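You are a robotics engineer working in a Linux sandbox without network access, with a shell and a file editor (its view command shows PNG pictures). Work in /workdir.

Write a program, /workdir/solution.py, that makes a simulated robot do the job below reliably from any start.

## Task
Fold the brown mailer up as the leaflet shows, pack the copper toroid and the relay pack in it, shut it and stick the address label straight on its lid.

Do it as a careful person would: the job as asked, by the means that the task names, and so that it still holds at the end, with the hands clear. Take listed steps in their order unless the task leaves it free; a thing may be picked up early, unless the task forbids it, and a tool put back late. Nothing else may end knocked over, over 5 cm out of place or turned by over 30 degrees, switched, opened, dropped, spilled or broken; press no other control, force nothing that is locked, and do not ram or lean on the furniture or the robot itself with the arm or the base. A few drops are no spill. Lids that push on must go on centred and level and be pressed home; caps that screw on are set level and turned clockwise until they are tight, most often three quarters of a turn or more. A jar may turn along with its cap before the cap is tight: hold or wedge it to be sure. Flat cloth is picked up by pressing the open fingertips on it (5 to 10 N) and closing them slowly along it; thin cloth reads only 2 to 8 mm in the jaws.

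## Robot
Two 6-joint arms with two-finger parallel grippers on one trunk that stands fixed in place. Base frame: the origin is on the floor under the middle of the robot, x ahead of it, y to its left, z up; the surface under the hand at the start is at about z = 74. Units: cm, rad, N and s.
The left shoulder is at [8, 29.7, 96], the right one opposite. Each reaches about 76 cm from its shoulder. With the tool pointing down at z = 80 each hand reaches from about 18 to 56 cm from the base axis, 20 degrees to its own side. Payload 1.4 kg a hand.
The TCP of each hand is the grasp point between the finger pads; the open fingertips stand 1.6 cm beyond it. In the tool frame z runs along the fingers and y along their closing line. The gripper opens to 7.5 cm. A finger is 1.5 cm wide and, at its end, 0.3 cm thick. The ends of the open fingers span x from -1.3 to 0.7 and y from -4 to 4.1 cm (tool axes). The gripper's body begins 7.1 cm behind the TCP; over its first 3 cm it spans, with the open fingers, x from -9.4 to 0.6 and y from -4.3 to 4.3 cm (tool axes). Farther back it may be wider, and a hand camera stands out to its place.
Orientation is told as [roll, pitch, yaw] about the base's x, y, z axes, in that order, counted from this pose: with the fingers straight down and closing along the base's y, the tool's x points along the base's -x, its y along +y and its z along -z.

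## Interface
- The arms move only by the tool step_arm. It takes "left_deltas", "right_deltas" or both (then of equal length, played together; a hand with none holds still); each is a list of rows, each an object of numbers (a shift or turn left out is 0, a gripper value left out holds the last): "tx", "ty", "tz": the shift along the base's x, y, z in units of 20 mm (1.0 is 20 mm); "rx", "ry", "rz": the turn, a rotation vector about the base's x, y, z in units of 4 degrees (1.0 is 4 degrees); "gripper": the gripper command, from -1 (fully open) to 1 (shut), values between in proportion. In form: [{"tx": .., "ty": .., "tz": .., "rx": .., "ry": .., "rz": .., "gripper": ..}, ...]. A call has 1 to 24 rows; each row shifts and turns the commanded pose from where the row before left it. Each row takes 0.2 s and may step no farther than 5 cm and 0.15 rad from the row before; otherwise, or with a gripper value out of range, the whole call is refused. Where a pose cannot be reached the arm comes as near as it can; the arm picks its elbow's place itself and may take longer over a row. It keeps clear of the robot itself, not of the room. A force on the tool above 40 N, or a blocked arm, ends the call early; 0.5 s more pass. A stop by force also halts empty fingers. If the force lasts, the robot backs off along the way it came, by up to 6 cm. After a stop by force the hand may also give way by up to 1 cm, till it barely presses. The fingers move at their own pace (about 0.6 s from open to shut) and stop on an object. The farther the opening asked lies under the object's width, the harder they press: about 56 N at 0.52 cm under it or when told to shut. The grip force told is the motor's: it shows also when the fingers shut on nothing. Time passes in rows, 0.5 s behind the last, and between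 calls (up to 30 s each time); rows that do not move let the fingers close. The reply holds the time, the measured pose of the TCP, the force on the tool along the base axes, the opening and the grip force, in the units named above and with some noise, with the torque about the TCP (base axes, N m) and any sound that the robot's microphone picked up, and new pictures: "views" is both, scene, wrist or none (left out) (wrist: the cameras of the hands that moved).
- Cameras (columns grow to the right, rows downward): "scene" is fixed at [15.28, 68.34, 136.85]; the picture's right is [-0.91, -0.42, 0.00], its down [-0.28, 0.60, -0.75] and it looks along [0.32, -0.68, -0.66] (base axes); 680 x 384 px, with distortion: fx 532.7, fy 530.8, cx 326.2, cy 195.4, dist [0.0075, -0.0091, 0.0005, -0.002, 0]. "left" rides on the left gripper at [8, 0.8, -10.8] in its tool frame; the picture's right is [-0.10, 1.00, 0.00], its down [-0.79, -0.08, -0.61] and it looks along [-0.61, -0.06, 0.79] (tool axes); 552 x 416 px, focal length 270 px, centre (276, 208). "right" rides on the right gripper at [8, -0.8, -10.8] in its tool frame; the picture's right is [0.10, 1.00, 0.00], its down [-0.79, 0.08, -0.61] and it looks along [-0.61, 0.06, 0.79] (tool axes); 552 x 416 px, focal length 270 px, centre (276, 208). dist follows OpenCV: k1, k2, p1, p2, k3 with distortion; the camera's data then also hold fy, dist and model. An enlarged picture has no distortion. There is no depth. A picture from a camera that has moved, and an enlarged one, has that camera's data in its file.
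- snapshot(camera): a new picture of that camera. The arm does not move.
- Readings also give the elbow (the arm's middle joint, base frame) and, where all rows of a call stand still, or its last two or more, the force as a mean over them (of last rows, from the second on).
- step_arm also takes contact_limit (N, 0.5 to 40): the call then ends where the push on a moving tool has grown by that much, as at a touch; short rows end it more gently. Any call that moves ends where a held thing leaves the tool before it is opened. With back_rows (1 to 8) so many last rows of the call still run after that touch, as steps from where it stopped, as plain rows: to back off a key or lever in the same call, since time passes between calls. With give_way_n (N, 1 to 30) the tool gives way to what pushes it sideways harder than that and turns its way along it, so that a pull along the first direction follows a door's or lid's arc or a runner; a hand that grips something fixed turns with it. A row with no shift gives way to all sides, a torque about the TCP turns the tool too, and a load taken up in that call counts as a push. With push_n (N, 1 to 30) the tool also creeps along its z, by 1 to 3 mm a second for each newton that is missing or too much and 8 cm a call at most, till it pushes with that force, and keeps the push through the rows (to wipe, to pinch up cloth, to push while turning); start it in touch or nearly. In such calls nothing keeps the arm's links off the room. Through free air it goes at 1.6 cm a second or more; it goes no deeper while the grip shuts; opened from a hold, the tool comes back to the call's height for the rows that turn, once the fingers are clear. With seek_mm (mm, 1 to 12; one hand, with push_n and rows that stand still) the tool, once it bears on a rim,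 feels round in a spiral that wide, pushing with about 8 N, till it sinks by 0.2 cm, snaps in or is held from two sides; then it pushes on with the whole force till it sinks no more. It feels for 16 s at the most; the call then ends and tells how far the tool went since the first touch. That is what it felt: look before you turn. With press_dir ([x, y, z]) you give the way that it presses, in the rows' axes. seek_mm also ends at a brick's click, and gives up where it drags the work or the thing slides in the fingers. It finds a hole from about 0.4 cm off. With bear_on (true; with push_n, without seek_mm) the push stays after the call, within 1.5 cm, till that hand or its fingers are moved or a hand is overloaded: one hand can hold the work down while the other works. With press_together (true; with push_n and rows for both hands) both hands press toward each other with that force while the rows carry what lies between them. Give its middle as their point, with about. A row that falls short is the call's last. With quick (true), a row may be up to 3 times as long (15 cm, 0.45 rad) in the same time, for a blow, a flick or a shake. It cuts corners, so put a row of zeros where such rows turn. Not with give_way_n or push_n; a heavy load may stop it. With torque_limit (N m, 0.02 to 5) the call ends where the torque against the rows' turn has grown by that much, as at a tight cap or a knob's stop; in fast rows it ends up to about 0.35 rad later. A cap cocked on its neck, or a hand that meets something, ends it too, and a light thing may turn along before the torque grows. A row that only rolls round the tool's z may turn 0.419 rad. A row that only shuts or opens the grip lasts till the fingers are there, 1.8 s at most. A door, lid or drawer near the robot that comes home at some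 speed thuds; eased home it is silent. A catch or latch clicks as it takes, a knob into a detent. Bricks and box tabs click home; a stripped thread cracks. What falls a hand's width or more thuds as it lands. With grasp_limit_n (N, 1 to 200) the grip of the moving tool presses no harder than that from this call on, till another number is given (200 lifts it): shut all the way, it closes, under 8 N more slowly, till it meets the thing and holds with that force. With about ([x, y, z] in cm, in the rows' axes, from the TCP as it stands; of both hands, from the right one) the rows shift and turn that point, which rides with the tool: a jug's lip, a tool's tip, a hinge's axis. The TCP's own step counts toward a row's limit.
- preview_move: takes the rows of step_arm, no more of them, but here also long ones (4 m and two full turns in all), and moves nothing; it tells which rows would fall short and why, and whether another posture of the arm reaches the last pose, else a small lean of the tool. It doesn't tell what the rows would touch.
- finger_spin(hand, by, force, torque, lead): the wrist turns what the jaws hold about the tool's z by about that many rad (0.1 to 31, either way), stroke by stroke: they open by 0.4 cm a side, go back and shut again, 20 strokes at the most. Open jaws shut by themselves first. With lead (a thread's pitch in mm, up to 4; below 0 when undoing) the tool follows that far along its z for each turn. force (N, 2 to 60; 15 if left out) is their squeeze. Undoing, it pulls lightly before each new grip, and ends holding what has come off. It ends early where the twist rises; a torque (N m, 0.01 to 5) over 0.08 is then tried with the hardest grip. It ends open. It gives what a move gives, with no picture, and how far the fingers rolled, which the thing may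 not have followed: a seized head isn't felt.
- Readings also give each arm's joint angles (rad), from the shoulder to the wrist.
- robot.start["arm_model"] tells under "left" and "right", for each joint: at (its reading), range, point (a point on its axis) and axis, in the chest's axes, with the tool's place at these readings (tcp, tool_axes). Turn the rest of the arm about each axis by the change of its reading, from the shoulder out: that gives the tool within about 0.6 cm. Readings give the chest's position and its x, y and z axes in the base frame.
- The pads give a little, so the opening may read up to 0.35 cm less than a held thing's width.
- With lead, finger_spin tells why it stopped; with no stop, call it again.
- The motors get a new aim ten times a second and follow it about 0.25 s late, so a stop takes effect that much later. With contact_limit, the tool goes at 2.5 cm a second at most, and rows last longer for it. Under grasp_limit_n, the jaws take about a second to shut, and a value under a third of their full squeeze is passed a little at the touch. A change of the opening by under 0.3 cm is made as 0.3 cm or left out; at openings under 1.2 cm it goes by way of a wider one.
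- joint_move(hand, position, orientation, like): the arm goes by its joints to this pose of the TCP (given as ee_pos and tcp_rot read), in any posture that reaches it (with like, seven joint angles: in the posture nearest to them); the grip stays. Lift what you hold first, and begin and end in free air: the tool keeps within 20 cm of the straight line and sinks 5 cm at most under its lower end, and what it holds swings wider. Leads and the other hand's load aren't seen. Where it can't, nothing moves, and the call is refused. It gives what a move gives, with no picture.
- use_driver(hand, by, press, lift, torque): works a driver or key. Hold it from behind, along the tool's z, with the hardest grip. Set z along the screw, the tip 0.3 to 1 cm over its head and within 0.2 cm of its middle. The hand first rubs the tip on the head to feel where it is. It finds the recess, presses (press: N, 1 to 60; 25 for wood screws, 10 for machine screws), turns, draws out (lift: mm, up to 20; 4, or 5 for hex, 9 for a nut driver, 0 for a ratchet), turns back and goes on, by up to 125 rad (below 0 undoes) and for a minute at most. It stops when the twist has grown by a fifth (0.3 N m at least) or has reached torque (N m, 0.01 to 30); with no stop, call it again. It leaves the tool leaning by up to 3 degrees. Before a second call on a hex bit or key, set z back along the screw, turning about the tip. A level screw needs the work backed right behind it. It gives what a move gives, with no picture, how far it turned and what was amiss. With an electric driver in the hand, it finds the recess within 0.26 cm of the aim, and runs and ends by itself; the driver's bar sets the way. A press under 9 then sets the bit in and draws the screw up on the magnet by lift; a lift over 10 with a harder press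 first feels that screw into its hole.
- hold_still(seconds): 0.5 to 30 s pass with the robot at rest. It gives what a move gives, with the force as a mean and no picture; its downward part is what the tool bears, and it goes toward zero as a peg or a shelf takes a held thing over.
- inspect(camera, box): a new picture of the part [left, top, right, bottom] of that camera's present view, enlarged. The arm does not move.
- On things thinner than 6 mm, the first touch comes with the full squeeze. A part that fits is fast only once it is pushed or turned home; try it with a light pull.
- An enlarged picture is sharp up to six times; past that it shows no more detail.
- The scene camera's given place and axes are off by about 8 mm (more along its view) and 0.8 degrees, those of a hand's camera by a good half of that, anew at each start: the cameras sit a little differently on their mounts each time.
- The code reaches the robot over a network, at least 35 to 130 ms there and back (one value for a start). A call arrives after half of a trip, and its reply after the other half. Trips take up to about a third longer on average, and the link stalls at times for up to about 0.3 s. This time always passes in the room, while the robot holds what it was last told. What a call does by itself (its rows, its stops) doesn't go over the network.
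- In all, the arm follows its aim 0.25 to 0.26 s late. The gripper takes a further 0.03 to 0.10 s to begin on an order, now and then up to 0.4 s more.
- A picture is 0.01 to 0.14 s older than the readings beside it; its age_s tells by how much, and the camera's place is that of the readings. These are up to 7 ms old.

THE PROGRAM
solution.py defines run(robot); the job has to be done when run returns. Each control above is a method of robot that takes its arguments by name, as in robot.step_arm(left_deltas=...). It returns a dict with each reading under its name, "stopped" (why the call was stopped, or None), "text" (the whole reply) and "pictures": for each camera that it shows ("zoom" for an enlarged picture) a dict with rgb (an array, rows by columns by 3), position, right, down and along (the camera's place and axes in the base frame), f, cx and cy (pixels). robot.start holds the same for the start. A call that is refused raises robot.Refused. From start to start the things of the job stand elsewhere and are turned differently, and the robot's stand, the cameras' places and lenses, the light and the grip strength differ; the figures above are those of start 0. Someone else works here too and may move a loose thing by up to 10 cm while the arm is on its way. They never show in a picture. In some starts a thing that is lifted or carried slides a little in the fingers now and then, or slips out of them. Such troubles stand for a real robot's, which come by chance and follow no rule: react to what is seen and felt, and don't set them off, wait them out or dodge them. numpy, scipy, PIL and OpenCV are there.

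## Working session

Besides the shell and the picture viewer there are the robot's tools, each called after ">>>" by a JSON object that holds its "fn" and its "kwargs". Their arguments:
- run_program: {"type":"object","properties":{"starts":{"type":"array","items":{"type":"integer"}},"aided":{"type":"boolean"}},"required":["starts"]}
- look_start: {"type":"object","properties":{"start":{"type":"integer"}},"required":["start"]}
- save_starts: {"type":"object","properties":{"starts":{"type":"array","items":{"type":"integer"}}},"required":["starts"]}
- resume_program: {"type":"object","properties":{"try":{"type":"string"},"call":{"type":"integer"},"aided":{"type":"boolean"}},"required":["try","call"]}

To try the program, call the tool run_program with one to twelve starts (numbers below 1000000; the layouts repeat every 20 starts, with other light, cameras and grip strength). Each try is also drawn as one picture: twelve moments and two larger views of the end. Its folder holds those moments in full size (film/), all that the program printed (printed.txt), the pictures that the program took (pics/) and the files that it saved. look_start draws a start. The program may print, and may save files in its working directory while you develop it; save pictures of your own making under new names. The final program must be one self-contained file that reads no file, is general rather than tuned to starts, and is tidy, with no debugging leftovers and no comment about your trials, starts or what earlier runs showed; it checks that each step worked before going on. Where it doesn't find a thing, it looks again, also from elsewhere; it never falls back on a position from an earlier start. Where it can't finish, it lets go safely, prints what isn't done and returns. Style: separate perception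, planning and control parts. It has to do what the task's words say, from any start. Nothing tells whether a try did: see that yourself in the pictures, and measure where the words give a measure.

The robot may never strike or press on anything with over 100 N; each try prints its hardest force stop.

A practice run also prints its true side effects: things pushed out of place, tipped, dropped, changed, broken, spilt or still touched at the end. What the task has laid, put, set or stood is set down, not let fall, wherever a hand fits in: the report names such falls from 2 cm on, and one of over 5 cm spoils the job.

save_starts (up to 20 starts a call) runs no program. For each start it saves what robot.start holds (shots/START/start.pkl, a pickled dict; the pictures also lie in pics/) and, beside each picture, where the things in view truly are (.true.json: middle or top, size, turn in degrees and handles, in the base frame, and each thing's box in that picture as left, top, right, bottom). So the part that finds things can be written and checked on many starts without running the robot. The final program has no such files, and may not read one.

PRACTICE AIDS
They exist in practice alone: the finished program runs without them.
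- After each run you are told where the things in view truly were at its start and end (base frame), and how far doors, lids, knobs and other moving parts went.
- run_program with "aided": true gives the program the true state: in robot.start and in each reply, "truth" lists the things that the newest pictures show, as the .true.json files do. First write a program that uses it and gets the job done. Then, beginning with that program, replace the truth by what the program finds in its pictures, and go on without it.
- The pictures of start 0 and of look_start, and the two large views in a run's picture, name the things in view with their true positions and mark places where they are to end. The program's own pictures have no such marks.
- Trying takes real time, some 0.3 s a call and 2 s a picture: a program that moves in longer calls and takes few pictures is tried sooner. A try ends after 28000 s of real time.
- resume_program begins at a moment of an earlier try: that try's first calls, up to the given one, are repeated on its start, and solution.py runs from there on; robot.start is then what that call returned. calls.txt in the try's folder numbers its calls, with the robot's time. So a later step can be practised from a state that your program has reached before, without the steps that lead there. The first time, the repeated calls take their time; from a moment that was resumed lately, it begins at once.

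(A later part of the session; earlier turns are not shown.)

```bash
cd /workdir && diff old/src_ctx17/35_strokes.py src/35_strokes.py; diff old/src_ctx17/50_folding.py src/50_folding.py | head -150; cat exp/g1.py; for s in 129_start43 129_start45 129_start54 129_start55; do echo == $s; tail -22 runs/$s/out.txt | cut -c1-170; done
```

```text
41,42c41,42
<     PRESS, PACE = 23.0, rad(7)
<     TILTS = (-0.7, -0.7, -1.6, 0.2)  # degrees by which the standing finger is the lower one, from try to try
---
>     PRESS, GRIP, FIRST_ROLL = 19.0, 8.0, rad(8)
>     TRIES = ((0, 0.45), (-0.8, 0.65), (0.3, 0.55), (-1.5, 0.35))  # degrees by which the standing finger is lower; gap left at the edge
50c50
<         self.stroke = [Step(raised(self.start(0), 2.5))] + self.rolling(self.start(0), np.linspace(0, self.roll, 3), self.PRESS)
---
>         self.stroke = [Step(raised(self.start(), 2.5), OPEN)] + self.rolling(self.start(), np.linspace(0, self.roll, 3), self.PRESS + 8)
52,54c52,55
<     def start(self, angle, tilt=0.0):
<         """The tool's pose with both fingertips down, for a panel that stands at this angle."""
<         spot = self.edge.hinge * [1, 1, 0] + self.edge.out * (self.edge.length * math.cos(angle) + 0.3)
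---
>     def start(self, angle=0.0, attempt=0):
>         """The tool's pose before its fingers shut on a panel that stands at this angle."""
>         tilt, gap = self.TRIES[attempt % len(self.TRIES)]
>         spot = self.edge.hinge * [1, 1, 0] + self.edge.out * (self.edge.length * math.cos(angle) + gap + 0.3 * (angle > 0))
56c57,59
<         return turn_about(apply(level, self.middle), self.edge.axis * tilt) @ level
---
>         if angle > 0:
>             return turn_about(apply(level, self.standing), self.edge.axis * 0.3 * self.edge.length * math.sin(angle) / OPEN) @ level
>         return turn_about(apply(level, self.middle), self.edge.axis * rad(tilt)) @ level
62,63c65,66
<     def fits(self, room, frame, card):
<         return room.allows(self.hand, [step.within(frame) for step in self.stroke], card)
---
>     def fits(self, room, frame, angles):
>         return room.allows(self.hand, [step.within(frame) for step in self.stroke], standing_card(frame, [angles], family(self.edge.name)))
83a87,91
> def leaning_axes(side, near, out, back, turn):
>     """Tool axes that lean by so many degrees toward two directions, the camera being turned from the second toward the first."""
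>     return aimed(Z + side * math.tan(rad(out)) + near * math.tan(rad(back)), near * math.cos(rad(turn)) + side * math.sin(rad(turn)))
> 
> 
90,91c98
<     axes = [aimed(Z + side * math.tan(rad(out)) + near * math.tan(rad(back)),
<                   near * math.cos(rad(turn)) + side * math.sin(rad(turn))) for out, back in leans for turn in (45, 0, 90)]
---
>     axes = [leaning_axes(side, near, *lean, turn) for lean in leans for turn in (45, 0, 90)]
157c164
<     def fits(self, room, frame, card):
---
>     def fits(self, room, frame, angles):
159,160d165
<         if not room.allows(self.hand, [step.within(frame) for step in self.stroke], card):
<             return False
161a167,168
>         if not room.allows(self.hand, [step.within(frame) for step in self.stroke], standing_card(frame, [angles], family(name))):
>             return False
167,189d173
< class Carry:
<     """Slides the mailer by a grip on its front wall."""
< 
<     def __init__(self, hand, grip, start, goal):
<         self.hand, self.grip, self.start, self.goal = hand, grip, start, goal
< 
<     def fits(self, room, angles):
<         for share in (0, 0.5, 1):
<             frame = blend(self.start, self.goal, share)
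<             stroke = [Step(frame @ tool, self.grip.width) for tool in (self.grip.approach, self.grip.first)]
<             if not room.allows(self.hand, stroke, standing_card(frame, [angles], self.grip.touched)):
<                 return False
<         return True
< 
< 
< def plan_carry(room, start, goal, angles):
<     for hand in HANDS:
<         for grip in front_grips(hand, angles) + [FrontGrip(hand, angles, 2.4, 17)]:
<             if Carry(hand, grip, start, goal).fits(room, angles):
<                 return Carry(hand, grip, start, goal)
<     raise Trouble("no room to slide the mailer")
< 
< 
196,197c180,181
<     def fits(self, room, frame, card):
<         found = (next((way for way in ways if way.fits(room, frame, card)), None) for ways in self.kinds)
---
>     def fits(self, room, frame, angles):
>         found = (fitting(room, frame, ways, angles) for ways in self.kinds)
204c188
<     along, out = (3.5, -10.2) if name == "front" else (9.9, 9.87)
---
>     spots = [(3.5, -10.2), (7, -10.2)] if name == "front" else [(10.1, 9.86)]
206c190
<             for roll in (33, 26) for slant in (0, 8, 15) for hand in hands]
---
>             for roll in (33, 26) for slant in (0, 8, 15) for along, out in spots for hand in hands]
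211,212c195,196
<     return [Fold(Edge("front", (5.5 * s, -10.2)), hand, s * X, slant, lean, [(-2 * s, 2.6), (-4 * s, 2.6)])
<             for lean in (0, -10) for slant in (12, 22, 30) for hand, s in SIDES.items()]
---
>     return [Fold(Edge("front", (along * s, -10.2)), hand, s * X, slant, lean, [(-2 * s, 2.6), (-4 * s, 2.6)])
>             for lean in (0, -10) for slant in (12, 22, 30) for along in (5.5, 7.5) for hand, s in SIDES.items()]
16,29c16,27
<         hand, tools = plan.hand, [frame @ plan.hold for frame in plan.path]
<         self.rig.travel({hand: OPEN}, **{hand: raised(tools[0], 4), OTHER[hand]: rest_pose(OTHER[hand])})
<         self.rig.settle(hand, within=0.25, tries=2)
<         self.watcher.look(hand)
<         self.rig.play({hand: [Step(raised(tools[0], z)) for z in (2.5, 1.2)] + touch_down(tools[0], plan.PRESS)})
<         held = inv(self.arms[hand].tool) @ self.belief.box
<         pull = lambda a, b: plan.PRESS * (0.25 * (b[:3, 3] - a[:3, 3]) / max(gap(a, b)[0], 1) - Z)
<         self.rig.play({hand: [Step(b, force=pull(a, b)) for a, b in zip(tools, tools[1:])]})
<         last = Step(tools[-1], force=pull(*tools[-2:]))
<         for _ in range(3):
<             end = self.arms[hand].tool @ held
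<             end = level(*end[:2, 3], yaw_of(end))
<             self.note("slid", hand, at=np.r_[end[:2, 3], deg(yaw_of(end))], to=np.r_[plan.path[-1][:2, 3], deg(yaw_of(plan.path[-1]))])
<             if gap(end, plan.path[-1])[0] < 0.4:
---
>         self.rig.travel(dict.fromkeys(HANDS, 0), **{hand: raised(tools[0], 3) for hand, tools in plan.tools.items()})
>         self.rig.settle(*HANDS, within=0.25, tries=2)
>         self.watcher.look(*HANDS)
>         self.rig.play({hand: [Step(raised(tools[0], z)) for z in (2, 1.1)] + touch_down(tools[0], plan.PRESS) for hand, tools in plan.tools.items()})
>         tips = lambda: np.array([apply(self.arms[hand].tool, FINGERTIP) for hand in HANDS]) * [1, 1, 0]
>         held, more = apply(inv(self.belief.box), tips()), np.zeros((2, 3))
>         pull = lambda way: plan.PRESS * (plan.DRAG * way / max(np.linalg.norm(way), 0.5) - Z)
>         self.rig.play({hand: [Step(b, force=pull((b - a)[:3, 3])) for a, b in zip(tools, tools[1:])] for hand, tools in plan.tools.items()})
>         for _ in range(4):
>             lags = apply(plan.path[-1], held) - tips()
>             self.note("slid", "left", lags=lags[:, :2].ravel(), right=self.rig.reply["right_wrist_force"])
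>             if np.linalg.norm(lags, axis=1).max() < 0.4:
31,34c29,34
<             last = Step(last.target, force=last.force + 1.5 * np.clip(plan.path[-1][:3, 3] - end[:3, 3], -1.5, 1.5))
<             self.rig.play({hand: [last] * 2})
<         self.belief.put(end, 0.8, 5)
<         self.let_go(hand, 4)
---
>             more += np.clip(lags, -1.2, 1.2)
>             self.rig.play({hand: [Step(plan.tools[hand][-1], force=pull(lag) + extra)] * 2 for hand, lag, extra in zip(HANDS, lags, more)})
>         (u, v, _), (x, y, _) = held[1] - held[0], np.diff(tips(), axis=0)[0]
>         turn = math.atan2(y, x) - math.atan2(v, u)
>         self.belief.put(level(*(tips().mean(0) - rot(Z * turn) @ held.mean(0))[:2], turn), 0.8, 4)
>         self.let_go(HANDS, 3)
37,38c37,38
<         """Slides the mailer to a new place by its front wall."""
<         hand, grip, goal = plan.hand, plan.grip, plan.goal
---
>         """Slides the mailer along a path by its front wall."""
>         hand, grip = plan.hand, plan.grip
40c40
<         self.rig.play({hand: [Step(frame @ grip.tool) for frame in frames_between(self.holding[hand][0], goal)]})
---
>         self.rig.play({hand: [Step(frame @ grip.tool) for frame in plan.path[1:]]})
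42,43c42,44
<         self.belief.put(goal, 0.6, 3)
<         self.holding[hand] = (goal, grip)
---
>         self.belief.put(plan.path[-1], 0.6, 3)
>         self.holding[hand] = (plan.path[-1], grip)
>         self.release(hand)
55,60c56,62
<     def catch_edge(self, plan, frame):
<         """Shuts the fingers on a flat edge, each time with their tips levelled a little differently; returns the tool's
<         pose and the press."""
<         hand = plan.hand
<         start = plan.start(0, rad(plan.TILTS[self.misses[hand] % len(plan.TILTS)]))
<         self.rig.go(speed=1, **{hand: frame @ raised(start, 0.7)})
---
>     def catch_edge(self, plan, frame, angle=0.0):
>         """Shuts the fingers on an edge, from try to try a little differently, and raises it a bit; returns the tool's
>         first pose, the press and the last step."""
>         hand, arm, gently = plan.hand, self.arms[plan.hand], dict(grasp_limit_n=plan.GRIP)
>         start, at = plan.start(angle, self.misses[hand]), plan.standing if angle else plan.middle
>         self.misses[hand] += 1
>         self.rig.go(speed=1, **{hand: frame @ raised(start, 0.7 + plan.edge.length * math.sin(angle))})
62,68c64,72
<         press = self.stand_on(plan, frame, start, plan.middle)
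<         step = Step(start, 6.0, -Z * press, plan.middle)
<         self.play(frame, dict(grasp_limit_n=13), **{hand: [step] * 5})
<         self.note("catch", hand, misses=self.misses[hand])
<         if self.arms[hand].opening < 6.7:
<             self.misses[hand] += 1
<             self.open_pinch(hand, frame, step)
---
>         if angle:
>             self.rig.go(speed=0.5, **{hand: frame @ raised(start, 0.7)})
>         press = self.stand_on(plan, frame, start, at)
>         self.play(frame, gently, **{hand: [Step(start, 6.0, -Z * press, at)] * 5})
>         caught, path = arm.opening, plan.rolling(start, plan.FIRST_ROLL * np.arange(1, 5) / 4, press + 2)
>         self.play(frame, gently, **{hand: path})
>         self.note("catch", hand, attempt=self.misses[hand], caught=caught, press=press)
>         if arm.opening < max(caught - 0.45, 5.7) - 0.5 * (angle > 0):
>             self.open_pinch(hand, frame, path[-1])
70c74,75
<         return start, press
---
>         self.misses[hand] -= 1
>         return start, press + 2, path[-1]
75c80
<         self.rig.travel({hand: OPEN}, **{hand: self.belief.box @ raised(plan.start(0), 3.5), other: rest_pose(other)})
---
>         self.rig.travel({hand: OPEN}, **{hand: self.belief.box @ raised(plan.start(), 3.5), other: rest_pose(other)})
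77,87c82,85
<         frame, angle = self.belief.box, max(slope(self.belief.angles, name), 0)
<         rolls = np.linspace(0, plan.roll, math.ceil(plan.roll / plan.PACE) + 1)
<         if angle < rad(4):
<             start, press = self.catch_edge(plan, frame)
<             path, squeeze = plan.rolling(start, rolls[1:], press + 2), 13
<         else:
<             start = plan.start(angle, rad(0.7))
<             self.rig.go(speed=1, **{hand: frame @ raised(start, 0.7)})
<             press = self.stand_on(plan, frame, start, plan.standing)
<             path, squeeze = plan.rolling(start, np.r_[0, 0, 0, rolls, plan.roll], press + 2), 8
<         self.play(frame, dict(grasp_limit_n=squeeze), **{hand: path})
---
>         frame, angle = self.belief.box, slope(self.belief.angles, name)
>         start, press, _ = self.catch_edge(plan, frame, angle * (angle > rad(4)))
>         path = plan.rolling(start, np.linspace(plan.FIRST_ROLL, plan.roll, 9)[1:], press)
>         self.play(frame, **{hand: path})
241c239
<             self.let_go(hand, 3, OPEN)
---
>             self.let_go([hand], 3, OPEN)
271c269
<         self.rig.travel({pinch.hand: OPEN, push.hand: 0}, **{pinch.hand: self.belief.box @ raised(pinch.start(0), 3.5),
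---
>         self.rig.travel({pinch.hand: OPEN, push.hand: 0}, **{pinch.hand: self.belief.box @ raised(pinch.start(), 3.5),
275,282c273
<         start, press = self.catch_edge(pinch, frame)
<         path = pinch.rolling(start, rad([2.5, 5.5, 8]), press + 2)
<         self.play(frame, dict(grasp_limit_n=13), **{pinch.hand: path})
<         self.note("pinched", pinch.hand)
<         if self.arms[pinch.hand].opening < 6.3:
<             self.misses[pinch.hand] += 1
<             self.open_pinch(pinch.hand, frame, path[-1])
<             raise Trouble("the back wall slipped from the fingers")
---
>         *_, lifting = self.catch_edge(pinch, frame)
284c275
<         self.open_pinch(pinch.hand, frame, path[-1])
---
>         self.open_pinch(pinch.hand, frame, lifting)
291,294c282,285
<         self.play(frame, dict(grasp_limit_n=200), **{hand: [Step(last.target, width, last.force * k, last.at) for width, k in
<                                                             ((last.width, 0.6), (OPEN, 0.5), (OPEN, 0.4), (OPEN, 0))]
<                                                      + [Step(raised(last.target, z)) for z in (0.5, 1.5, 3)]})
<         self.belief.nudged(0.4, 2)
---
>         self.play(frame, **{hand: [Step(last.target, width, last.force * share, last.at)
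>                                    for width, share in ((last.width, 0.6), (OPEN, 0.5), (OPEN, 0.4), (OPEN, 0))]})
>         self.play(frame, dict(grasp_limit_n=200), **{hand: [Step(raised(last.target, z)) for z in (0.5, 1.5, 3)]})
>         self.belief.nudged(0.5, 2)
333,335c324,327
START=int(os.getcwd().split('start')[-1])
def run(robot):
    spy=Spy(robot); job=Job(spy); rig,w,b=job.rig,job.watcher,job.bench; D=[]
    def truth():
        rig.picture(hand); t=spy.fresh.get('front wall'); return t['now'] if t else np.nan
    def tips(plan,frame): return [b.tip(hand,frame,p) for p in (plan.standing,plan.catching)]
    try:
        w.find_mounts(); w.survey(); w.calibrate()
        card=standing_card(job.belief.box,[job.belief.angles],('front',))
        plans=[next((p for p in pinches('front',[h]) if p.fits(job.room,job.belief.box,card)),None) for h in HANDS]
        plans=[p for p in plans if p]; print('plans',[(p.hand,deg(p.roll),p.middle) for p in plans])
        trials=[(t,13,2) for t in (-1.5,-.7,0,.7,1.5,2.2)]+[(0,g,p) for g,p in ((8,2),(20,2),(13,1),(13,4))]
        for plan in plans:
          hand=plan.hand; arm=rig.arms[hand]
          for k,(tilt,grip,pace) in enumerate([(None,0,0)]+trials):
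            try:
                rig.travel({hand:OPEN},**{hand:job.belief.box@raised(plan.start(0),3.5),OTHER[hand]:rest_pose(OTHER[hand])})
                w.look(hand); frame=job.belief.box
                if tilt is None:
                    z=[]
                    for t,at in ((2.5,plan.standing),(-2.5,plan.catching),(2.5,plan.standing),(-2.5,plan.catching)):
                        start=raised(plan.start(0,rad(t)),.16); rig.go(speed=1,**{hand:frame@raised(start,.7)}); rig.settle(hand)
                        b.play(frame,**{hand:touch_down(start,18,at)}); z.append([p[2] for p in tips(plan,frame)]+[rig.reply[hand+'_wrist_force'][2]]); b.let_go(hand,1.5)
                    z=np.array(z); print(hand,'level err deg',deg((z[::2,0]-CARD-z[1::2,1])/7.5),z.round(2).tolist()); continue
                start=plan.start(0,rad(tilt)); rig.go(speed=1,**{hand:frame@raised(start,.7)}); rig.settle(hand,within=.1)
                press=b.stand_on(plan,frame,start,plan.middle)
                step=Step(start,6.0,-Z*press,plan.middle)
                b.play(frame,**{hand:[Step(start,OPEN,-Z*press,plan.middle)]*2}); s0,c0=tips(plan,frame)
                b.play(frame,dict(grasp_limit_n=grip),**{hand:[step]*5}); s1,c1=tips(plan,frame); w1=arm.opening; g=rig.reply[hand+'_finger_force']
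                path=plan.rolling(start,rad(np.arange(pace,8.1,pace)),press+2)
                b.play(frame,dict(grasp_limit_n=grip),**{hand:path}); s2,c2=tips(plan,frame); w2=arm.opening; a=truth()
                rig.robot.hold_still(seconds=2); a2=truth()
                T=lambda s,c:deg((c[2]-s[2]+CARD)/7.5)
                print('%s t%4.1f g%2d p%d | read %.1f %.1f %.1f z %.2f | w %.2f %.2f gf %.0f | front %.1f %.1f'%(hand[0],tilt,grip,pace,T(s0,c0),T(s1,c1),T(s2,c2),(s0[2]+c0[2])/2,w1,w2,g,a,a2))
                b.open_pinch(hand,frame,path[-1])
            except Trouble as t: print(hand,tilt,grip,pace,'trouble',t); b.back_off()
    except Exception: print('CRASH',traceback.format_exc()[-1500:])
Watcher.look=(lambda old:lambda s,*h:(fit_mailer(s.belief,s.pictures(*h)),None)[1])(None)
== 129_start43
left 0 20 2 trouble a move fell short
     trouble:  ['play', 'play', 'send']
   [168] left hand out of reach, approached as far as the arm can: row 5 (row 5: the arm would meet the robot's body; s
left 0 13 1 trouble a move fell short
     trouble:  ['stand_on', 'play', 'play', 'send']
   [180] left hand out of reach, approached as far as the arm can: row 1 (row 1: the arm would meet the robot's body; s
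left 0 13 4 trouble a move fell short
     trouble:  ['play', 'play', 'send']
right level err deg [3.73 3.97] [[0.26, 0.48, 23.0], [0.24, -0.38, 19.8], [0.26, 0.45, 23.1], [0.25, -0.41, 19.9]]
r t-1.5 g13 p2 | read -2.0 -2.3 5.6 z 0.05 | w 7.22 7.20 gf 16 | front 8.7 8.8
   [222] stopped in row 2 (right hand): the force on the tool passed its limit at 40 N (the readings are from after the
right -1.5 13 2 trouble a hand was stopped
     trouble:  ['open_pinch', 'play', 'play', 'send']
r t-0.7 g13 p2 | read -1.9 -0.2 7.1 z 0.30 | w 6.07 3.24 gf 7 | front 0.2 0.2
r t 0.0 g13 p2 | read -1.0 -1.4 6.9 z 0.11 | w 7.18 7.13 gf 14 | front 11.0 11.0
r t 0.7 g13 p2 | read -0.2 -0.3 7.7 z 0.18 | w 7.29 7.25 gf 16 | front 11.1 11.1
r t 1.5 g13 p2 | read 0.8 0.3 8.6 z 0.22 | w 7.13 7.06 gf 15 | front 10.8 10.8
r t 2.2 g13 p2 | read 1.1 0.9 8.4 z 0.24 | w 7.43 6.19 gf 14 | front 0.8 0.8
r t 0.0 g 8 p2 | read -0.6 -1.1 6.9 z 0.13 | w 7.15 7.13 gf 7 | front 10.9 10.9
r t 0.0 g20 p2 | read -0.9 -0.9 7.0 z 0.14 | w 7.38 7.34 gf 16 | front 10.6 10.7
r t 0.0 g13 p1 | read -0.6 -0.6 6.9 z 0.17 | w 7.34 7.27 gf 8 | front 9.9 10.0
r t 0.0 g13 p4 | read -0.5 -0.5 7.0 z 0.13 | w 7.20 7.18 gf 12 | front 10.0 10.1
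== 129_start45
  survey[20] box [ 43.5   6.9 -84.2] err [0.6 0.3 0.8] 
   edge 20.5 label [ 48.5 -33.  -96. ] [('relay pack', array([59.5, 35.3, 99.6])), ('copper toroid', array([46.7, 36.2,  0. ]))]
plans [('left', np.float64(33.0), array([0.45, 0.  , 1.6 ]))]
left level err deg [-1.79 -0.26] [[0.15, 0.3, 21.1], [0.86, 0.24, 23.6], [0.15, 0.32, 22.0], [0.68, 0.04, 21.8]]
l t-1.5 g13 p2 | read -2.3 -0.8 7.0 z 0.25 | w 5.93 4.10 gf 3 | front 0.2 0.1
l t-0.7 g13 p2 | read -0.9 -0.4 7.2 z 0.16 | w 6.44 6.40 gf 11 | front 8.8 8.9
l t 0.0 g13 p2 | read -0.2 -0.3 7.4 z 0.12 | w 6.86 6.83 gf 10 | front 9.4 9.5
l t 0.7 g13 p2 | read 0.0 -0.1 7.5 z 0.09 | w 7.22 7.18 gf 13 | front 9.9 9.9
   [116] stopped in row 2 (left hand): the force on the tool passed its limit at 40 N (the readings are from after the 
left 0.7 13 2 trouble a hand was stopped
     trouble:  ['open_pinch', 'play', 'play', 'send']
l t 1.5 g13 p2 | read 0.3 1.4 7.9 z 0.31 | w 5.97 3.71 gf 3 | front 0.2 0.2
l t 2.2 g13 p2 | read 1.0 1.6 8.1 z 0.28 | w 6.01 3.78 gf 3 | front 0.2 0.2
l t 0.0 g 8 p2 | read -0.8 0.9 7.6 z 0.39 | w 5.93 3.78 gf 0 | front 0.2 0.4
l t 0.0 g20 p2 | read -0.7 -0.4 7.9 z 0.14 | w 6.59 6.32 gf 17 | front 9.8 10.0
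l t 0.0 g13 p1 | read -1.7 -0.3 6.5 z 0.46 | w 6.16 2.89 gf 0 | front 0.2 0.2
l t 0.0 g13 p4 | read -1.2 0.5 7.8 z 0.41 | w 5.89 3.67 gf 0 | front 0.1 0.2
== 129_start54
     trouble:  ['open_pinch', 'play', 'play', 'send']
l t 0.0 g13 p1 | read -0.6 -0.7 7.2 z -0.01 | w 7.15 7.12 gf 10 | front 10.2 10.3
l t 0.0 g13 p4 | read -0.6 -0.7 6.7 z 0.00 | w 7.20 7.17 gf 11 | front 9.4 9.5
right level err deg [-2.38 -2.22] [[0.03, 0.32, 25.6], [0.78, 0.2, 27.1], [0.05, 0.4, 24.7], [0.61, 0.19, 28.2]]
r t-1.5 g13 p2 | read -0.9 0.8 7.6 z 0.22 | w 6.10 4.02 gf 0 | front 0.2 0.3
r t-0.7 g13 p2 | read -0.7 -0.8 7.2 z 0.10 | w 6.98 6.93 gf 12 | front 9.9 9.9
   [268] stopped in row 2 (right hand): the force on the tool passed its limit at 40 N (the readings are from after the
right -0.7 13 2 trouble a hand was stopped
     trouble:  ['open_pinch', 'play', 'play', 'send']
r t 0.0 g13 p2 | read -0.7 -0.6 7.2 z 0.10 | w 6.98 6.93 gf 11 | front 9.5 9.6
   [285] stopped in row 1 (right hand): the force on the tool passed its limit at 40 N (the readings are from after the
right 0 13 2 trouble a hand was stopped
     trouble:  ['open_pinch', 'play', 'play', 'send']
r t 0.7 g13 p2 | read 0.6 -0.1 7.9 z 0.17 | w 6.83 6.78 gf 16 | front 10.0 10.1
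r t 1.5 g13 p2 | read 1.2 0.6 8.2 z 0.21 | w 6.82 6.78 gf 16 | front 9.7 9.8
r t 2.2 g13 p2 | read 2.0 1.2 8.2 z 0.27 | w 6.85 4.69 gf 16 | front 0.2 0.2
r t 0.0 g 8 p2 | read -0.4 -0.6 7.3 z 0.13 | w 6.90 6.86 gf 10 | front 9.8 9.9
r t 0.0 g20 p2 | read -0.3 -0.5 7.9 z 0.15 | w 6.66 6.30 gf 16 | front 10.2 10.4
   [371] stopped in row 4 (right hand): the force on the tool passed its limit at 40 N (the readings are from after the
right 0 13 1 trouble a hand was stopped
     trouble:  ['play', 'play', 'send']
r t 0.0 g13 p4 | read 0.4 -0.3 7.3 z 0.16 | w 6.62 6.53 gf 8 | front 9.7 9.8
== 129_start55
l t 2.2 g13 p2 | read 1.3 0.9 9.9 z -0.05 | w 7.11 7.06 gf 14 | front 11.6 11.7
l t 0.0 g 8 p2 | read -0.2 -0.3 7.7 z -0.07 | w 6.90 6.85 gf 7 | front 9.9 10.0
l t 0.0 g20 p2 | read 0.1 -0.2 8.4 z -0.09 | w 7.06 6.49 gf 15 | front 10.5 10.9
l t 0.0 g13 p1 | read -0.1 -0.3 8.1 z -0.20 | w 6.90 6.76 gf 8 | front 10.2 10.3
l t 0.0 g13 p4 | read -0.1 -0.3 8.3 z -0.26 | w 6.74 6.60 gf 11 | front 10.4 10.4
right level err deg [-1.21  0.31] [[0.31, 0.53, 23.2], [0.92, 0.32, 23.0], [0.28, 0.48, 22.0], [0.62, 0.09, 23.9]]
r t-1.5 g13 p2 | read -1.6 -0.9 6.8 z 0.26 | w 6.62 6.60 gf 12 | front 9.4 9.5
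r t-0.7 g13 p2 | read -0.7 -0.6 7.2 z 0.20 | w 7.06 7.02 gf 13 | front 10.1 10.1
r t 0.0 g13 p2 | read -0.5 -0.6 7.6 z 0.20 | w 6.99 6.95 gf 10 | front 10.4 10.5
r t 0.7 g13 p2 | read 0.4 0.1 7.7 z 0.24 | w 7.25 7.20 gf 15 | front 10.1 10.1
r t 1.5 g13 p2 | read 1.6 1.2 8.0 z 0.35 | w 7.08 5.22 gf 14 | front 0.2 0.2
r t 2.2 g13 p2 | read 1.8 1.4 8.8 z 0.34 | w 7.11 5.29 gf 14 | front 0.2 0.2
r t 0.0 g 8 p2 | read -0.3 -0.6 7.6 z 0.22 | w 7.06 6.97 gf 6 | front 10.7 10.7
r t 0.0 g20 p2 | read -0.1 -0.4 7.3 z 0.23 | w 7.20 7.15 gf 16 | front 10.2 10.2
   [342] stopped in row 2 (right hand): the force on the tool passed its limit at 40 N (the readings are from after the
right 0 20 2 trouble a hand was stopped
     trouble:  ['open_pinch', 'play', 'play', 'send']
r t 0.0 g13 p1 | read -0.5 -0.6 7.1 z 0.22 | w 7.13 7.08 gf 12 | front 10.1 10.1
r t 0.0 g13 p4 | read -0.5 -0.5 7.2 z 0.22 | w 7.22 7.18 gf 10 | front 10.3 10.4
   [374] stopped in row 2 (right hand): the force on the tool passed its limit at 40 N (the readings are from after the
right 0 13 4 trouble a hand was stopped
     trouble:  ['open_pinch', 'play', 'play', 'send']
```

```bash
cd /workdir && grep -h -E "catch\[|rolled\[|obs\[" runs/130_start{60,64,66,67,72,78}/out.txt | cut -c1-130 | grep -A2 catch | grep -v '^--' | head -150
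```

```text
     catch[114] l tip [-6.6 -7.   0.7] w 6.80 f [-2.3, 0.2, 18.9] attempt 1 caught 6.8 press 14.7 
     rolled[115] l tip [-6.5 -5.2  1.3] w 3.86 f [-4.6, -0.5, 15.1]  
  obs[122] box [  31.     9.4 -116. ] err [-0.7  0.  -1. ] 
     catch[147] l tip [-6.5 -7.   0.7] w 6.80 f [-4.0, 0.2, 18.9] attempt 1 caught 6.8 press 14.6 
     rolled[148] l tip [-6.5 -5.2  1.3] w 3.89 f [-5.0, 1.0, 14.9]  
  obs[155] box [  30.7    9.6 -115.6] err [-0.7  0.1 -0.6] 
     catch[178] l tip [-6.6 -7.1  0.7] w 6.80 f [-4.4, 1.6, 18.6] attempt 1 caught 6.8 press 13.9 
     rolled[179] l tip [-6.6 -5.   0.9] w 2.21 f [-3.5, 1.7, 11.6]  
  obs[186] box [  30.8    9.5 -116.8] err [-0.7  0.  -0.8] 
     catch[212] l tip [-6.5 -7.1  0.7] w 6.80 f [-4.1, 2.0, 17.7] attempt 1 caught 6.8 press 14.7 
     rolled[213] l tip [-6.4 -5.3  1.2] w 3.56 f [-3.8, 1.2, 14.3]  
  obs[220] box [  30.7    9.5 -115.7] err [-0.7  0.  -0.7] 
     catch[246] l tip [-6.5 -7.3  0.7] w 6.34 f [-3.7, 0.2, 19.9] attempt 1 caught 6.4 press 17.1 
     rolled[247] l tip [-6.5 -5.5  1.2] w 3.43 f [-4.2, 1.4, 15.9]  
  obs[254] box [  31.     9.5 -117.3] err [-0.7  0.1 -0.3] 
     catch[294] l tip [-6.6 -7.6  0.7] w 5.81 f [-2.5, 1.9, 17.4] attempt 2 caught 6.1 press 15.1 
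     rolled[295] l tip [-6.5 -6.4  1.5] w 4.52 f [-4.3, 2.1, 15.2]  front=9
  obs[302] box [  31.5   12.4 -127.6] err [-0.6  0.  -0.6] front=9/10
     catch[99] r tip [ 3.2 -6.9  0.6] w 6.73 f [-4.1, -2.4, 17.7] attempt 1 caught 6.8 press 15.7 
     rolled[100] r tip [ 3.1 -5.4  1.2] w 3.80 f [-4.5, -4.0, 16.1]  
  obs[107] box [  31.8    0.3 -119.8] err [0.2 0.6 1.2] 
     catch[171] l tip [-6.3 -7.5  0.5] w 6.23 f [-4.6, 0.9, 19.3] attempt 3 caught 6.2 press 13.5 
     rolled[172] l tip [-6.3 -6.   1.2] w 4.25 f [-3.8, -0.3, 16.4]  front=5
  obs[179] box [  32.3    0.5 -125.8] err [0.1 0.6 1.2] front=5/5
     catch[114] r tip [ 3.3 -6.9  0.5] w 6.81 f [-3.5, 0.7, 19.2] attempt 1 caught 6.8 press 15.5 
     rolled[115] r tip [ 3.2 -5.4  1.2] w 4.26 f [-2.6, -0.4, 14.8]  
  obs[122] box [  39.3  -18.3 -123.1] err [-0.8 -0.1 -1.1] rbe=0/3
     catch[146] r tip [ 3.1 -7.   0.5] w 6.76 f [-3.5, -1.3, 21.2] attempt 1 caught 7.1 press 16.4 
     rolled[147] r tip [ 3.1 -5.3  1.1] w 3.89 f [-4.3, -3.4, 18.2]  
  obs[154] box [ 38.1  -2.4 -95.9] err [-0.9 -0.2 -0.9] li=0/-3
     catch[164] r tip [ 3.2 -7.   0.5] w 6.92 f [-4.1, -1.1, 19.6] attempt 1 caught 7.0 press 15.5 
     rolled[165] r tip [ 3.1 -5.2  1. ] w 3.27 f [-1.6, -1.8, 15.4]  
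  obs[172] box [ 37.4  -2.3 -96.3] err [-0.9 -0.2 -0.3] li=0/-3
     catch[182] r tip [ 3.3 -7.   0.5] w 6.83 f [-3.7, -1.5, 18.9] attempt 1 caught 6.9 press 15.5 
     rolled[183] r tip [ 3.2 -5.5  1.1] w 3.66 f [-3.3, -3.2, 18.0]  
  obs[190] box [ 36.8  -2.3 -96.5] err [-0.9 -0.3 -0.5] li=0/-3
     catch[199] r tip [ 3.2 -7.   0.5] w 6.72 f [-3.5, -1.1, 19.2] attempt 1 caught 7.0 press 15.4 
     rolled[200] r tip [ 2.9 -5.   0.7] w 1.86 f [-2.8, -3.1, 13.9]  
  obs[207] box [ 36.2  -2.4 -96.9] err [-0.9 -0.3 -0.9] li=0/-4
     catch[217] l tip [-3.2 -6.9  0.5] w 6.67 f [-2.5, 2.5, 19.9] attempt 1 caught 7.0 press 16.3 
     rolled[218] l tip [-2.9 -4.9  0.6] w 1.54 f [3.4, -2.7, 14.6]  
  obs[227] box [ 35.4  -2.4 -96.3] err [-0.9 -0.2 -0.3] li=0/-4
     catch[237] l tip [-3.2 -7.   0.6] w 6.79 f [-3.6, 1.2, 18.8] attempt 1 caught 7.1 press 16.1 
     rolled[238] l tip [-3.1 -5.2  1. ] w 3.38 f [-3.1, 3.0, 15.7]  
  obs[245] box [ 34.9  -2.4 -96. ] err [-0.8 -0.3 -1. ] lt=0/2 li=0/-4
     catch[254] l tip [-3.4 -7.   0.5] w 6.88 f [-2.7, 2.4, 19.2] attempt 1 caught 6.9 press 15.3 
     rolled[255] l tip [-3.1 -4.9  0.7] w 1.75 f [-1.6, 1.1, 14.4]  front=4
  obs[262] box [ 34.   -2.3 -95.1] err [-0.8 -0.2 -1.1] front=4/4 li=0/-4
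     catch[125] l tip [-3.4 -7.   0.6] w 6.77 f [-4.7, -0.4, 15.7] attempt 1 caught 6.8 press 11.2 
     rolled[126] l tip [-3.3 -5.4  1.1] w 3.60 f [-3.5, 1.9, 11.4]  
  obs[133] box [ 36.4  15.6 -80. ] err [0.3 1.3 2. ] 
     catch[143] l tip [-3.4 -7.   0.6] w 6.77 f [-5.0, 0.3, 14.7] attempt 1 caught 6.8 press 10.3 
     rolled[144] l tip [-3.3 -5.7  1.4] w 4.34 f [-4.3, 1.4, 11.1]  
  obs[151] box [ 35.7  15.4 -79.5] err [0.2 1.2 1.5] 
     catch[159] l tip [-3.3 -7.   0.6] w 6.77 f [-3.4, 0.4, 16.3] attempt 1 caught 6.8 press 12.1 
     rolled[160] l tip [-3.1 -5.3  0.9] w 2.88 f [-3.9, 2.2, 11.8]  
  obs[167] box [ 35.   15.2 -79.1] err [0.3 1.2 1.9] 
     catch[177] l tip [-3.2 -7.   0.6] w 6.79 f [-5.0, 0.4, 16.1] attempt 1 caught 6.8 press 10.3 
     rolled[178] l tip [-3.1 -5.6  1.2] w 3.70 f [-4.8, 1.9, 12.0]  
  obs[185] box [ 34.4  15.1 -78.6] err [0.3 1.2 1.4] 
     catch[195] l tip [-3.2 -6.9  0.6] w 6.79 f [-4.5, 0.2, 15.9] attempt 1 caught 6.8 press 11.1 
     rolled[196] l tip [-3.2 -5.6  1.3] w 4.03 f [-4.1, 2.9, 13.0]  
  obs[203] box [ 33.8  14.9 -78.2] err [0.3 1.1 1.8] 
     catch[211] l tip [-3.3 -7.   0.6] w 6.82 f [-4.0, 0.8, 16.3] attempt 1 caught 6.9 press 11.7 
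     rolled[212] l tip [-3.3 -5.6  1.4] w 4.39 f [-2.4, 0.5, 12.6]  
  obs[219] box [ 33.2  14.8 -77.7] err [0.3 1.2 2.3] 
     catch[229] l tip [-3.3 -7.   0.6] w 6.79 f [-4.1, 0.6, 16.3] attempt 1 caught 6.8 press 10.9 
     rolled[230] l tip [-3.2 -5.5  1.1] w 3.34 f [-2.9, 1.2, 10.7]  front=3
  obs[237] box [ 32.5  14.6 -77.1] err [0.3 1.2 1.9] front=3/3
     catch[115] l tip [-3.3 -7.   0.7] w 6.90 f [-3.2, -1.0, 18.3] attempt 1 caught 6.9 press 14.1 
     rolled[116] l tip [-3.3 -5.5  1.3] w 4.06 f [-2.3, 1.6, 12.5]  
  obs[123] box [ 32.4   9.7 -88.5] err [-0.8  0.4  1.5] 
     catch[149] r tip [ 6.9 -7.   0.5] w 6.83 f [-4.6, -2.2, 19.9] attempt 1 caught 6.9 press 16.7 
     rolled[150] r tip [ 6.8 -6.4  1.6] w 5.73 f [-8.0, -5.8, 17.4]  front=39
  obs[157] box [ 32.3   9.8 -88.5] err [-0.8  0.4  0.5] front=15/15
     catch[187] r tip [ 6.6 -6.9  0.7] w 6.36 f [-5.1, -2.3, 18.1] attempt 1 caught 6.7 press 16.1 
     rolled[188] r tip [ 6.5 -6.3  1.7] w 5.11 f [-9.2, -6.3, 16.2]  front=44
  obs[197] box [ 32.9   9.9 -87.9] err [-0.9  0.3  1.1] front=17/17
     catch[233] r tip [9.8 5.1 0.3] w 3.16 f [-0.5, 0.6, 16.8] attempt 1 caught 6.9 press 14.9 
  obs[243] box [ 37.6  12.  -92.6] err [-1.   0.5  0.4] front=80/79 lo=0/3 li=0/-6!! lfe=-1/1 ro=0/2
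     catch[254] r tip [9.9 6.3 0.5] w 4.91 f [1.0, 1.1, 18.9] attempt 2 caught 6.6 press 16.8 
  obs[264] box [ 37.9  12.1 -92.5] err [-1.   0.4  0.5] front=79/79 lo=0/3 li=0/-5!! lfe=-1/1 ro=0/2 rbe=0/2
     catch[275] r tip [9.9 5.8 0.5] w 5.11 f [2.3, 2.1, 18.3] attempt 3 caught 6.8 press 15.6 
  obs[285] box [ 38.2  12.2 -92.5] err [-1.   0.5  0.5] front=79/79 lo=0/3 li=0/-5!! lfe=-1/1 ro=0/2 rt=0/-2
     catch[296] r tip [10.   5.8  0.5] w 4.72 f [1.4, 0.4, 18.5] attempt 4 caught 6.8 press 16.0 
  obs[306] box [ 38.4  12.3 -92.2] err [-1.   0.5  0.8] front=79/79 lo=0/3 li=0/-5!! lfe=-1/1 ro=0/3 rt=0/-2
     catch[316] r tip [9.9 5.7 0.5] w 5.03 f [1.4, 2.1, 21.8] attempt 5 caught 6.8 press 17.2 
  obs[326] box [ 38.6  12.4 -92.2] err [-1.   0.5  0.8] front=79/79 lo=0/4 li=0/-5!! lfe=-1/1 ro=0/3 rt=0/-2
     catch[337] r tip [10.   6.2  0.6] w 5.62 f [3.2, 3.3, 18.3] attempt 6 caught 6.8 press 14.4 
  obs[347] box [ 38.9  12.5 -91.7] err [-1.   0.5  1.3] front=79/79 lo=0/4 li=0/-5!! lfe=-1/1 ro=0/3 rt=0/-2
     catch[358] r tip [10.1  4.9  0.4] w 2.18 f [0.5, 1.2, 18.7] attempt 7 caught 6.8 press 14.2 
  obs[368] box [ 39.1  12.9 -92.5] err [-1.   0.5  0.5] front=79/79 lo=0/4 li=0/-5!! lbe=0/2 lfe=-1/1 ro=0/3 rt=0/-3 rbe=0/2
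  obs[382] box [ 37.9  12.1 -92.3] err [-0.9  0.5  0.7] front=80/79 lo=0/4 li=0/-6!! lfe=-1/1 ro=0/3 rt=0/-3
     catch[392] r tip [10.   6.2  0.5] w 4.84 f [-0.4, -0.4, 16.7] attempt 8 caught 6.5 press 14.4 
  obs[402] box [ 38.2  12.2 -92.6] err [-1.   0.5  0.4] front=80/79 lo=0/4 li=0/-5!! ro=0/3 rt=0/-2
  obs[40] box [ 42.7   5.4 -76.4] err [-0.6  0.7  1.6] 
     catch[78] l tip [-3.2 -7.1  0.3] w 6.63 f [-3.4, 0.9, 19.5] attempt 1 caught 7.0 press 17.4 
     rolled[79] l tip [-3.1 -5.2  0.6] w 2.67 f [-3.8, 1.8, 16.7]  
  obs[86] box [ 42.    5.2 -76. ] err [-0.6  0.7  1. ] 
     catch[93] l tip [-3.3 -7.   0.3] w 6.75 f [-3.0, 1.3, 19.4] attempt 1 caught 7.1 press 17.2 
     rolled[94] l tip [-3.3 -5.5  0.9] w 3.87 f [-5.9, 3.8, 17.9]  
  obs[101] box [ 41.4   5.  -75.9] err [-0.6  0.7  1.1] 
     catch[110] l tip [-3.4 -7.   0.3] w 6.84 f [-2.5, -0.4, 17.9] attempt 1 caught 6.9 press 16.3 
     rolled[111] l tip [-3.4 -5.5  0.9] w 3.90 f [-5.2, 2.9, 16.0]  
  obs[118] box [ 40.8   4.8 -75.5] err [-0.5  0.7  1.5] 
     catch[128] l tip [-3.3 -7.   0.3] w 6.69 f [-2.6, 1.6, 19.8] attempt 1 caught 7.0 press 17.0 
     rolled[129] l tip [-3.2 -5.4  0.6] w 2.64 f [-0.3, -1.0, 16.1]  front=4
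  obs[136] box [ 40.3   4.7 -75.1] err [-0.6  0.7  0.9] front=4/4 lfe=0/2
     catch[143] l tip [-3.4 -7.3  0.4] w 6.36 f [-2.1, 0.5, 18.0] attempt 1 caught 6.4 press 16.7 
     rolled[144] l tip [-3.4 -6.   0.9] w 3.78 f [-5.7, 3.2, 16.8]  front=5
  obs[151] box [ 40.1   4.6 -75. ] err [-0.5  0.7  1. ] front=5/4
     catch[162] l tip [-3.3 -7.2  0.4] w 6.60 f [-3.3, 1.2, 18.4] attempt 1 caught 6.6 press 17.1 
     rolled[163] l tip [-3.2 -5.8  0.9] w 3.78 f [-5.1, 2.4, 15.9]  front=7
  obs[170] box [ 39.7   4.5 -74.7] err [-0.6  0.7  1.3] front=7/6
     catch[180] l tip [-3.3 -7.2  0.4] w 6.27 f [-2.9, 1.8, 18.8] attempt 1 caught 6.6 press 16.3 
     rolled[181] l tip [-3.2 -5.7  0.5] w 2.01 f [-4.0, 2.4, 13.4]  front=8
  obs[188] box [ 39.3   4.4 -74.3] err [-0.5  0.7  1.7] front=8/7 rfe=0/3
     catch[199] l tip [-3.4 -7.2  0.5] w 6.36 f [-3.0, -0.1, 19.0] attempt 1 caught 6.4 press 16.6 
     rolled[200] l tip [-3.3 -6.   1. ] w 3.84 f [-5.3, 1.1, 15.8]  front=13
  obs[207] box [ 39.6   4.3 -74.4] err [-0.5  0.7  1.6] front=13/11 rfe=0/3
```

```bash
cd /workdir && cat src/40_control.py
```

```text
# ---------------------------------------------------------------- control

JOINT_FRICTION = rad([0.42, 0.45, 0.5, 0.88, 1.0, 0.9])  # how far each joint trails its command without a load
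LOAD_FRICTION = vec(0.15, 0.16, 0.165, 0.06, 0.1, 0.1)  # the share of its load that adds to that
SAG = 0.04  # the share of the arm's weight that the motors leave uncarried
JOINT_DELAY = vec(0, 0, 0, 0.9, 0.9, 0.8)  # rows by which the wrist follows later than the arm


class Arm:
    """One arm: turns true tool poses into commands, with its errors and friction allowed for."""

    def __init__(self, start, hand, belief):
        self.hand, self.belief = hand, belief
        self.kinematics = Kinematics(start, hand)
        self.drive, self.trim, self.lead = np.zeros((3, 6))
        self.width, self.lost = OPEN, False
        self.read(start)
        self.command = self.reading
        self.aim = self.q
        self.mount = inv(self.reading) @ Picture(start["pictures"][hand], hand).read

    def read(self, reply):
        self.reading = read_pose(reply, self.hand)
        self.q = self.kinematics.solve(self.reading, self.kinematics.angles(reply))[0]
        self.opening = reply[self.hand + "_grip_width"]

    def forget_command(self):
        self.command, self.aim = self.reading, self.q

    def basis(self, q):
        return error_basis(self.kinematics, q, self.drive)

    def true_pose(self, q):
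        return twisted(self.kinematics.chain(q)[0], self.belief.arm_error(self.hand, self.basis(q)))

    @property
    def tool(self):
        return self.true_pose(self.q)

    @property
    def goal(self):
        return self.true_pose(self.aim)

    def shortfalls(self):
        """By how much each joint's error keeps the two fingertips from their aims."""
        tool, points, axes = self.kinematics.chain(self.q)
        tips = apply(tool, [[0, s * self.width / 2, TIP] for s in (-1, 1)])
        return np.hstack([np.cross(axes, tip - points) for tip in tips]) * (self.aim - self.q)[:, None] / math.sqrt(2)

    @property
    def miss(self):
        return np.linalg.norm(self.shortfalls().sum(0))

    def weight(self, q):
        """By how much the arm's own weight would bend its joints."""
        return -100 * gravity_torques(*self.kinematics.chain(q)) / self.kinematics.STIFFNESS

    def joints_for(self, target, seed):
        """Joint readings at which the tool is truly at the target, and the miss in cm."""
        q = seed
        for _ in range(2):
            error = self.belief.arm_error(self.hand, self.basis(q))
            q, miss = self.kinematics.solve(twisted(target, -error), q)
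        return q, miss

    def correct(self):
        """Sets the leads so that the joints that are most to blame take out part of the last move's error."""
        error, shares = self.aim - self.q, self.shortfalls()
        off = shares @ unit(shares.sum(0)) > max(0.04, self.miss / 4)
        onward = np.clip(self.trim + 0.6 * error, -rad(1), rad(1))
        backward = -0.3 * np.sign(error) * (JOINT_FRICTION + LOAD_FRICTION * np.abs(self.weight(self.aim)))
        self.trim = np.where(off, np.where(error * self.drive > 0, onward, backward), self.trim)
        self.drive = np.where(off, np.sign(error), self.drive)

    def course(self, path):
        """The joint angles from the present aim through a list of steps."""
        angles = [self.aim]
        for step in path:
            q, miss = self.joints_for(step.target, angles[-1])
            if miss > 0.3:
                raise Trouble(f"out of the {self.hand} arm's reach")
            angles.append(q)
        return angles

    def rows(self, path, angles):
        """The commands for a list of steps and their course, and one more in which the wrist comes to rest."""
        moves = np.diff(angles + angles[-1:] * 2, axis=0)
        ahead = JOINT_DELAY * (moves[:-1] + moves[1:]) / 2
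        ahead[0] += JOINT_DELAY * moves[0] / 2
        rows = []
        for step, q, extra in zip(path + path[-1:], angles[1:] + angles[-1:], ahead):
            self.width = self.width if step.width is None else step.width
            rows.append(self.row(q, step.force, step.at, extra))
        return rows

    def row(self, q, force=None, at=None, ahead=0.0):
        """The next command on the way to these joint angles, while pushing with a force."""
        lead = np.zeros(6) if force is None else self.kinematics.lead(q, force, at)
        drive = np.clip(self.drive + (q - self.aim + 0.2 * (lead - self.lead)) / rad(0.05), -1, 1)
        self.trim = np.where(drive * self.drive > 0, self.trim, 0) * np.exp(-np.abs(q - self.aim) / rad(15))
        self.drive, self.aim, self.lead = drive, q, lead
        weight = self.weight(q)
        friction = JOINT_FRICTION + LOAD_FRICTION * np.abs(weight + lead)
        q = q + 0.92 * drive * friction + SAG * weight + self.trim + lead + ahead
        target = self.kinematics.chain(np.clip(q, *(self.kinematics.limits + [0.004, -0.004]).T))[0]
        distance, angle = gap(self.command, target)
        target = blend(self.command, target, min(1.0, 4.9 / max(distance, 1e-9), 0.148 / max(angle, 1e-9)))
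        shift = (target[:3, 3] - self.command[:3, 3]) / 2
        turn = deg(rotvec(target[:3, :3] @ self.command[:3, :3].T)) / 4
        self.command = target
        row = dict(zip(("tx", "ty", "tz", "rx", "ry", "rz"), map(float, np.r_[shift, turn])))
        row["gripper"] = float(np.clip(1 - 2 * self.width / OPEN, -1, 1))
        return row


class Rig:
    """The robot: both arms and the cameras."""

    def __init__(self, robot):
        self.robot, self.belief = robot, Belief()
        self.arms = {hand: Arm(robot.start, hand, self.belief) for hand in HANDS}
        self.room = Room({hand: arm.kinematics for hand, arm in self.arms.items()}, self.belief)
        self.reply, self.clicks = robot.start, 0

    def send(self, rows, **options):
        """One call; returns the number of rows that were played."""
        self.reply = self.robot.step_arm(**{hand + "_deltas": r for hand, r in rows.items()}, **options)
        for arm in self.arms.values():
            arm.read(self.reply)
        self.clicks += "click" in str(self.reply.get("heard"))
        stop = self.reply["stopped"]
        for hand in rows if stop else ():
            self.arms[hand].forget_command()
        if "out of reach" in self.reply["text"]:
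            for hand in rows:
                self.arms[hand].lost = True
            self.room.caution = min(self.room.caution + 0.4, 1.6)
            raise Trouble("a move fell short")
        if not stop:
            return len(next(iter(rows.values())))
        if "left the tool" not in stop:
            raise Trouble("a hand was stopped")
        row = re.search(r"row (\d+)", stop)
        return int(row[1]) if row else 1

    def play(self, paths, **options):
        """Plays lists of steps, one for each hand, together."""
        first, count = 0, max(map(len, paths.values()))
        while first < count:
            part = range(first, min(first + 23, count))
            steps = {hand: [path[min(i, len(path) - 1)] for i in part] for hand, path in paths.items()}
            courses = {hand: self.arms[hand].course(path) for hand, path in steps.items()}
            played = self.send({hand: self.arms[hand].rows(steps[hand], courses[hand]) for hand in paths}, **options)
            first += min(played, len(part)) if not self.reply["stopped"] else max(1, min(played, len(part)) - 1)

    def grip(self, hand, width, limit=200):
        """Moves only the fingers, with a limit to their force, and waits for them."""
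        self.arms[hand].width = width
        self.send({hand: [{"gripper": 1 - 2 * width / OPEN}] * 2}, grasp_limit_n=limit)

    def reset_command(self, hand):
        """In free air: has the robot take the hand's present pose for its command."""
        self.reply = self.robot.joint_move(hand=hand, position=self.reply[hand + "_ee_pos"], orientation=self.reply[hand + "_tcp_rot"],
                                           like=self.reply[hand + "_joint angles"])
        self.arms[hand].forget_command()
        self.arms[hand].read(self.reply)
        self.arms[hand].lost = False

    def line(self, start, end, speed=2.5, **step):
        distance, angle = gap(start, end)
        count = max(1, math.ceil(max(distance / speed, angle / min(0.1, speed * 0.06))))
        return [Step(blend(start, end, (i + 1) / count), **step) for i in range(count)]

    def go(self, speed=2.5, width=None, force=None, rest=0, **targets):
        """Straight moves of one or both hands."""
        self.play({hand: self.line(self.arms[hand].goal, target, speed, width=width, force=force)
                   + [Step(target, width, force)] * rest for hand, target in targets.items()})

    def follow(self, route, widths):
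        """Moves through a list of joint angles for each hand, at the greatest allowed pace; the fingers move on the way."""
        stages = [stage for start, end in zip(route, route[1:]) for stage in sweep(self.room, start, end, 3.5, 0.11)]
        moved = [hand for hand in HANDS if hand in widths or any(np.any(way[hand] != route[0][hand]) for way in route)]
        if moved:
            self.play({hand: [Step(stage[hand], widths.get(hand) if index >= len(stages) // 3 else None)
                              for index, stage in enumerate(stages)] for hand in moved})

    def rise(self, hand, height):
        now = {other: self.room.postures(other, arm.goal).q for other, arm in self.arms.items()}
        self.follow([now, {**now, hand: lifted(self.room, hand, self.arms[hand].goal, height)}], {})

    def travel(self, widths=None, **targets):
        """Takes one or both hands through free air to these poses."""
        for hand in targets:
            if self.arms[hand].lost:
                self.reset_command(hand)
        card = apply(self.belief.box, mailer_points(self.belief.angles))
        jaws = {hand: (arm.width, (widths or {}).get(hand, arm.width)) for hand, arm in self.arms.items()}
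        if any(self.room.postures(hand, tool).margin < 0 for hand, tool in targets.items()):
            raise Trouble("a place is out of reach")
        route = plan_route(self.room, {hand: arm.goal for hand, arm in self.arms.items()}, targets, jaws, card)
        self.follow(route, widths or {})

    def settle(self, *hands, within=0.12, tries=4):
        """In free air: corrects the hands until their fingertips are where they were sent."""
        for _ in range(tries):
            arms = [self.arms[hand] for hand in hands if self.arms[hand].miss > within]
            if not arms:
                break
            for arm in arms:
                arm.correct()
            self.send({arm.hand: [arm.row(arm.aim) for _ in range(2)] for arm in arms})

    def wrap_picture(self, data, source):
        picture = Picture(data, source)
        if source != "scene":
            arm = self.arms[source]
            picture.tool, picture.basis, picture.mount = arm.reading, arm.basis(arm.q), arm.mount
            picture.opening = arm.opening
        self.belief.place_camera(picture)
        return picture

    def picture(self, source, box=None):
        if box is None:
            return self.wrap_picture(self.robot.snapshot(camera=source)["pictures"][source], source)
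        reply = self.robot.inspect(camera=source, box=[int(v) for v in box])
        return self.wrap_picture(reply["pictures"]["zoom"], source)
```

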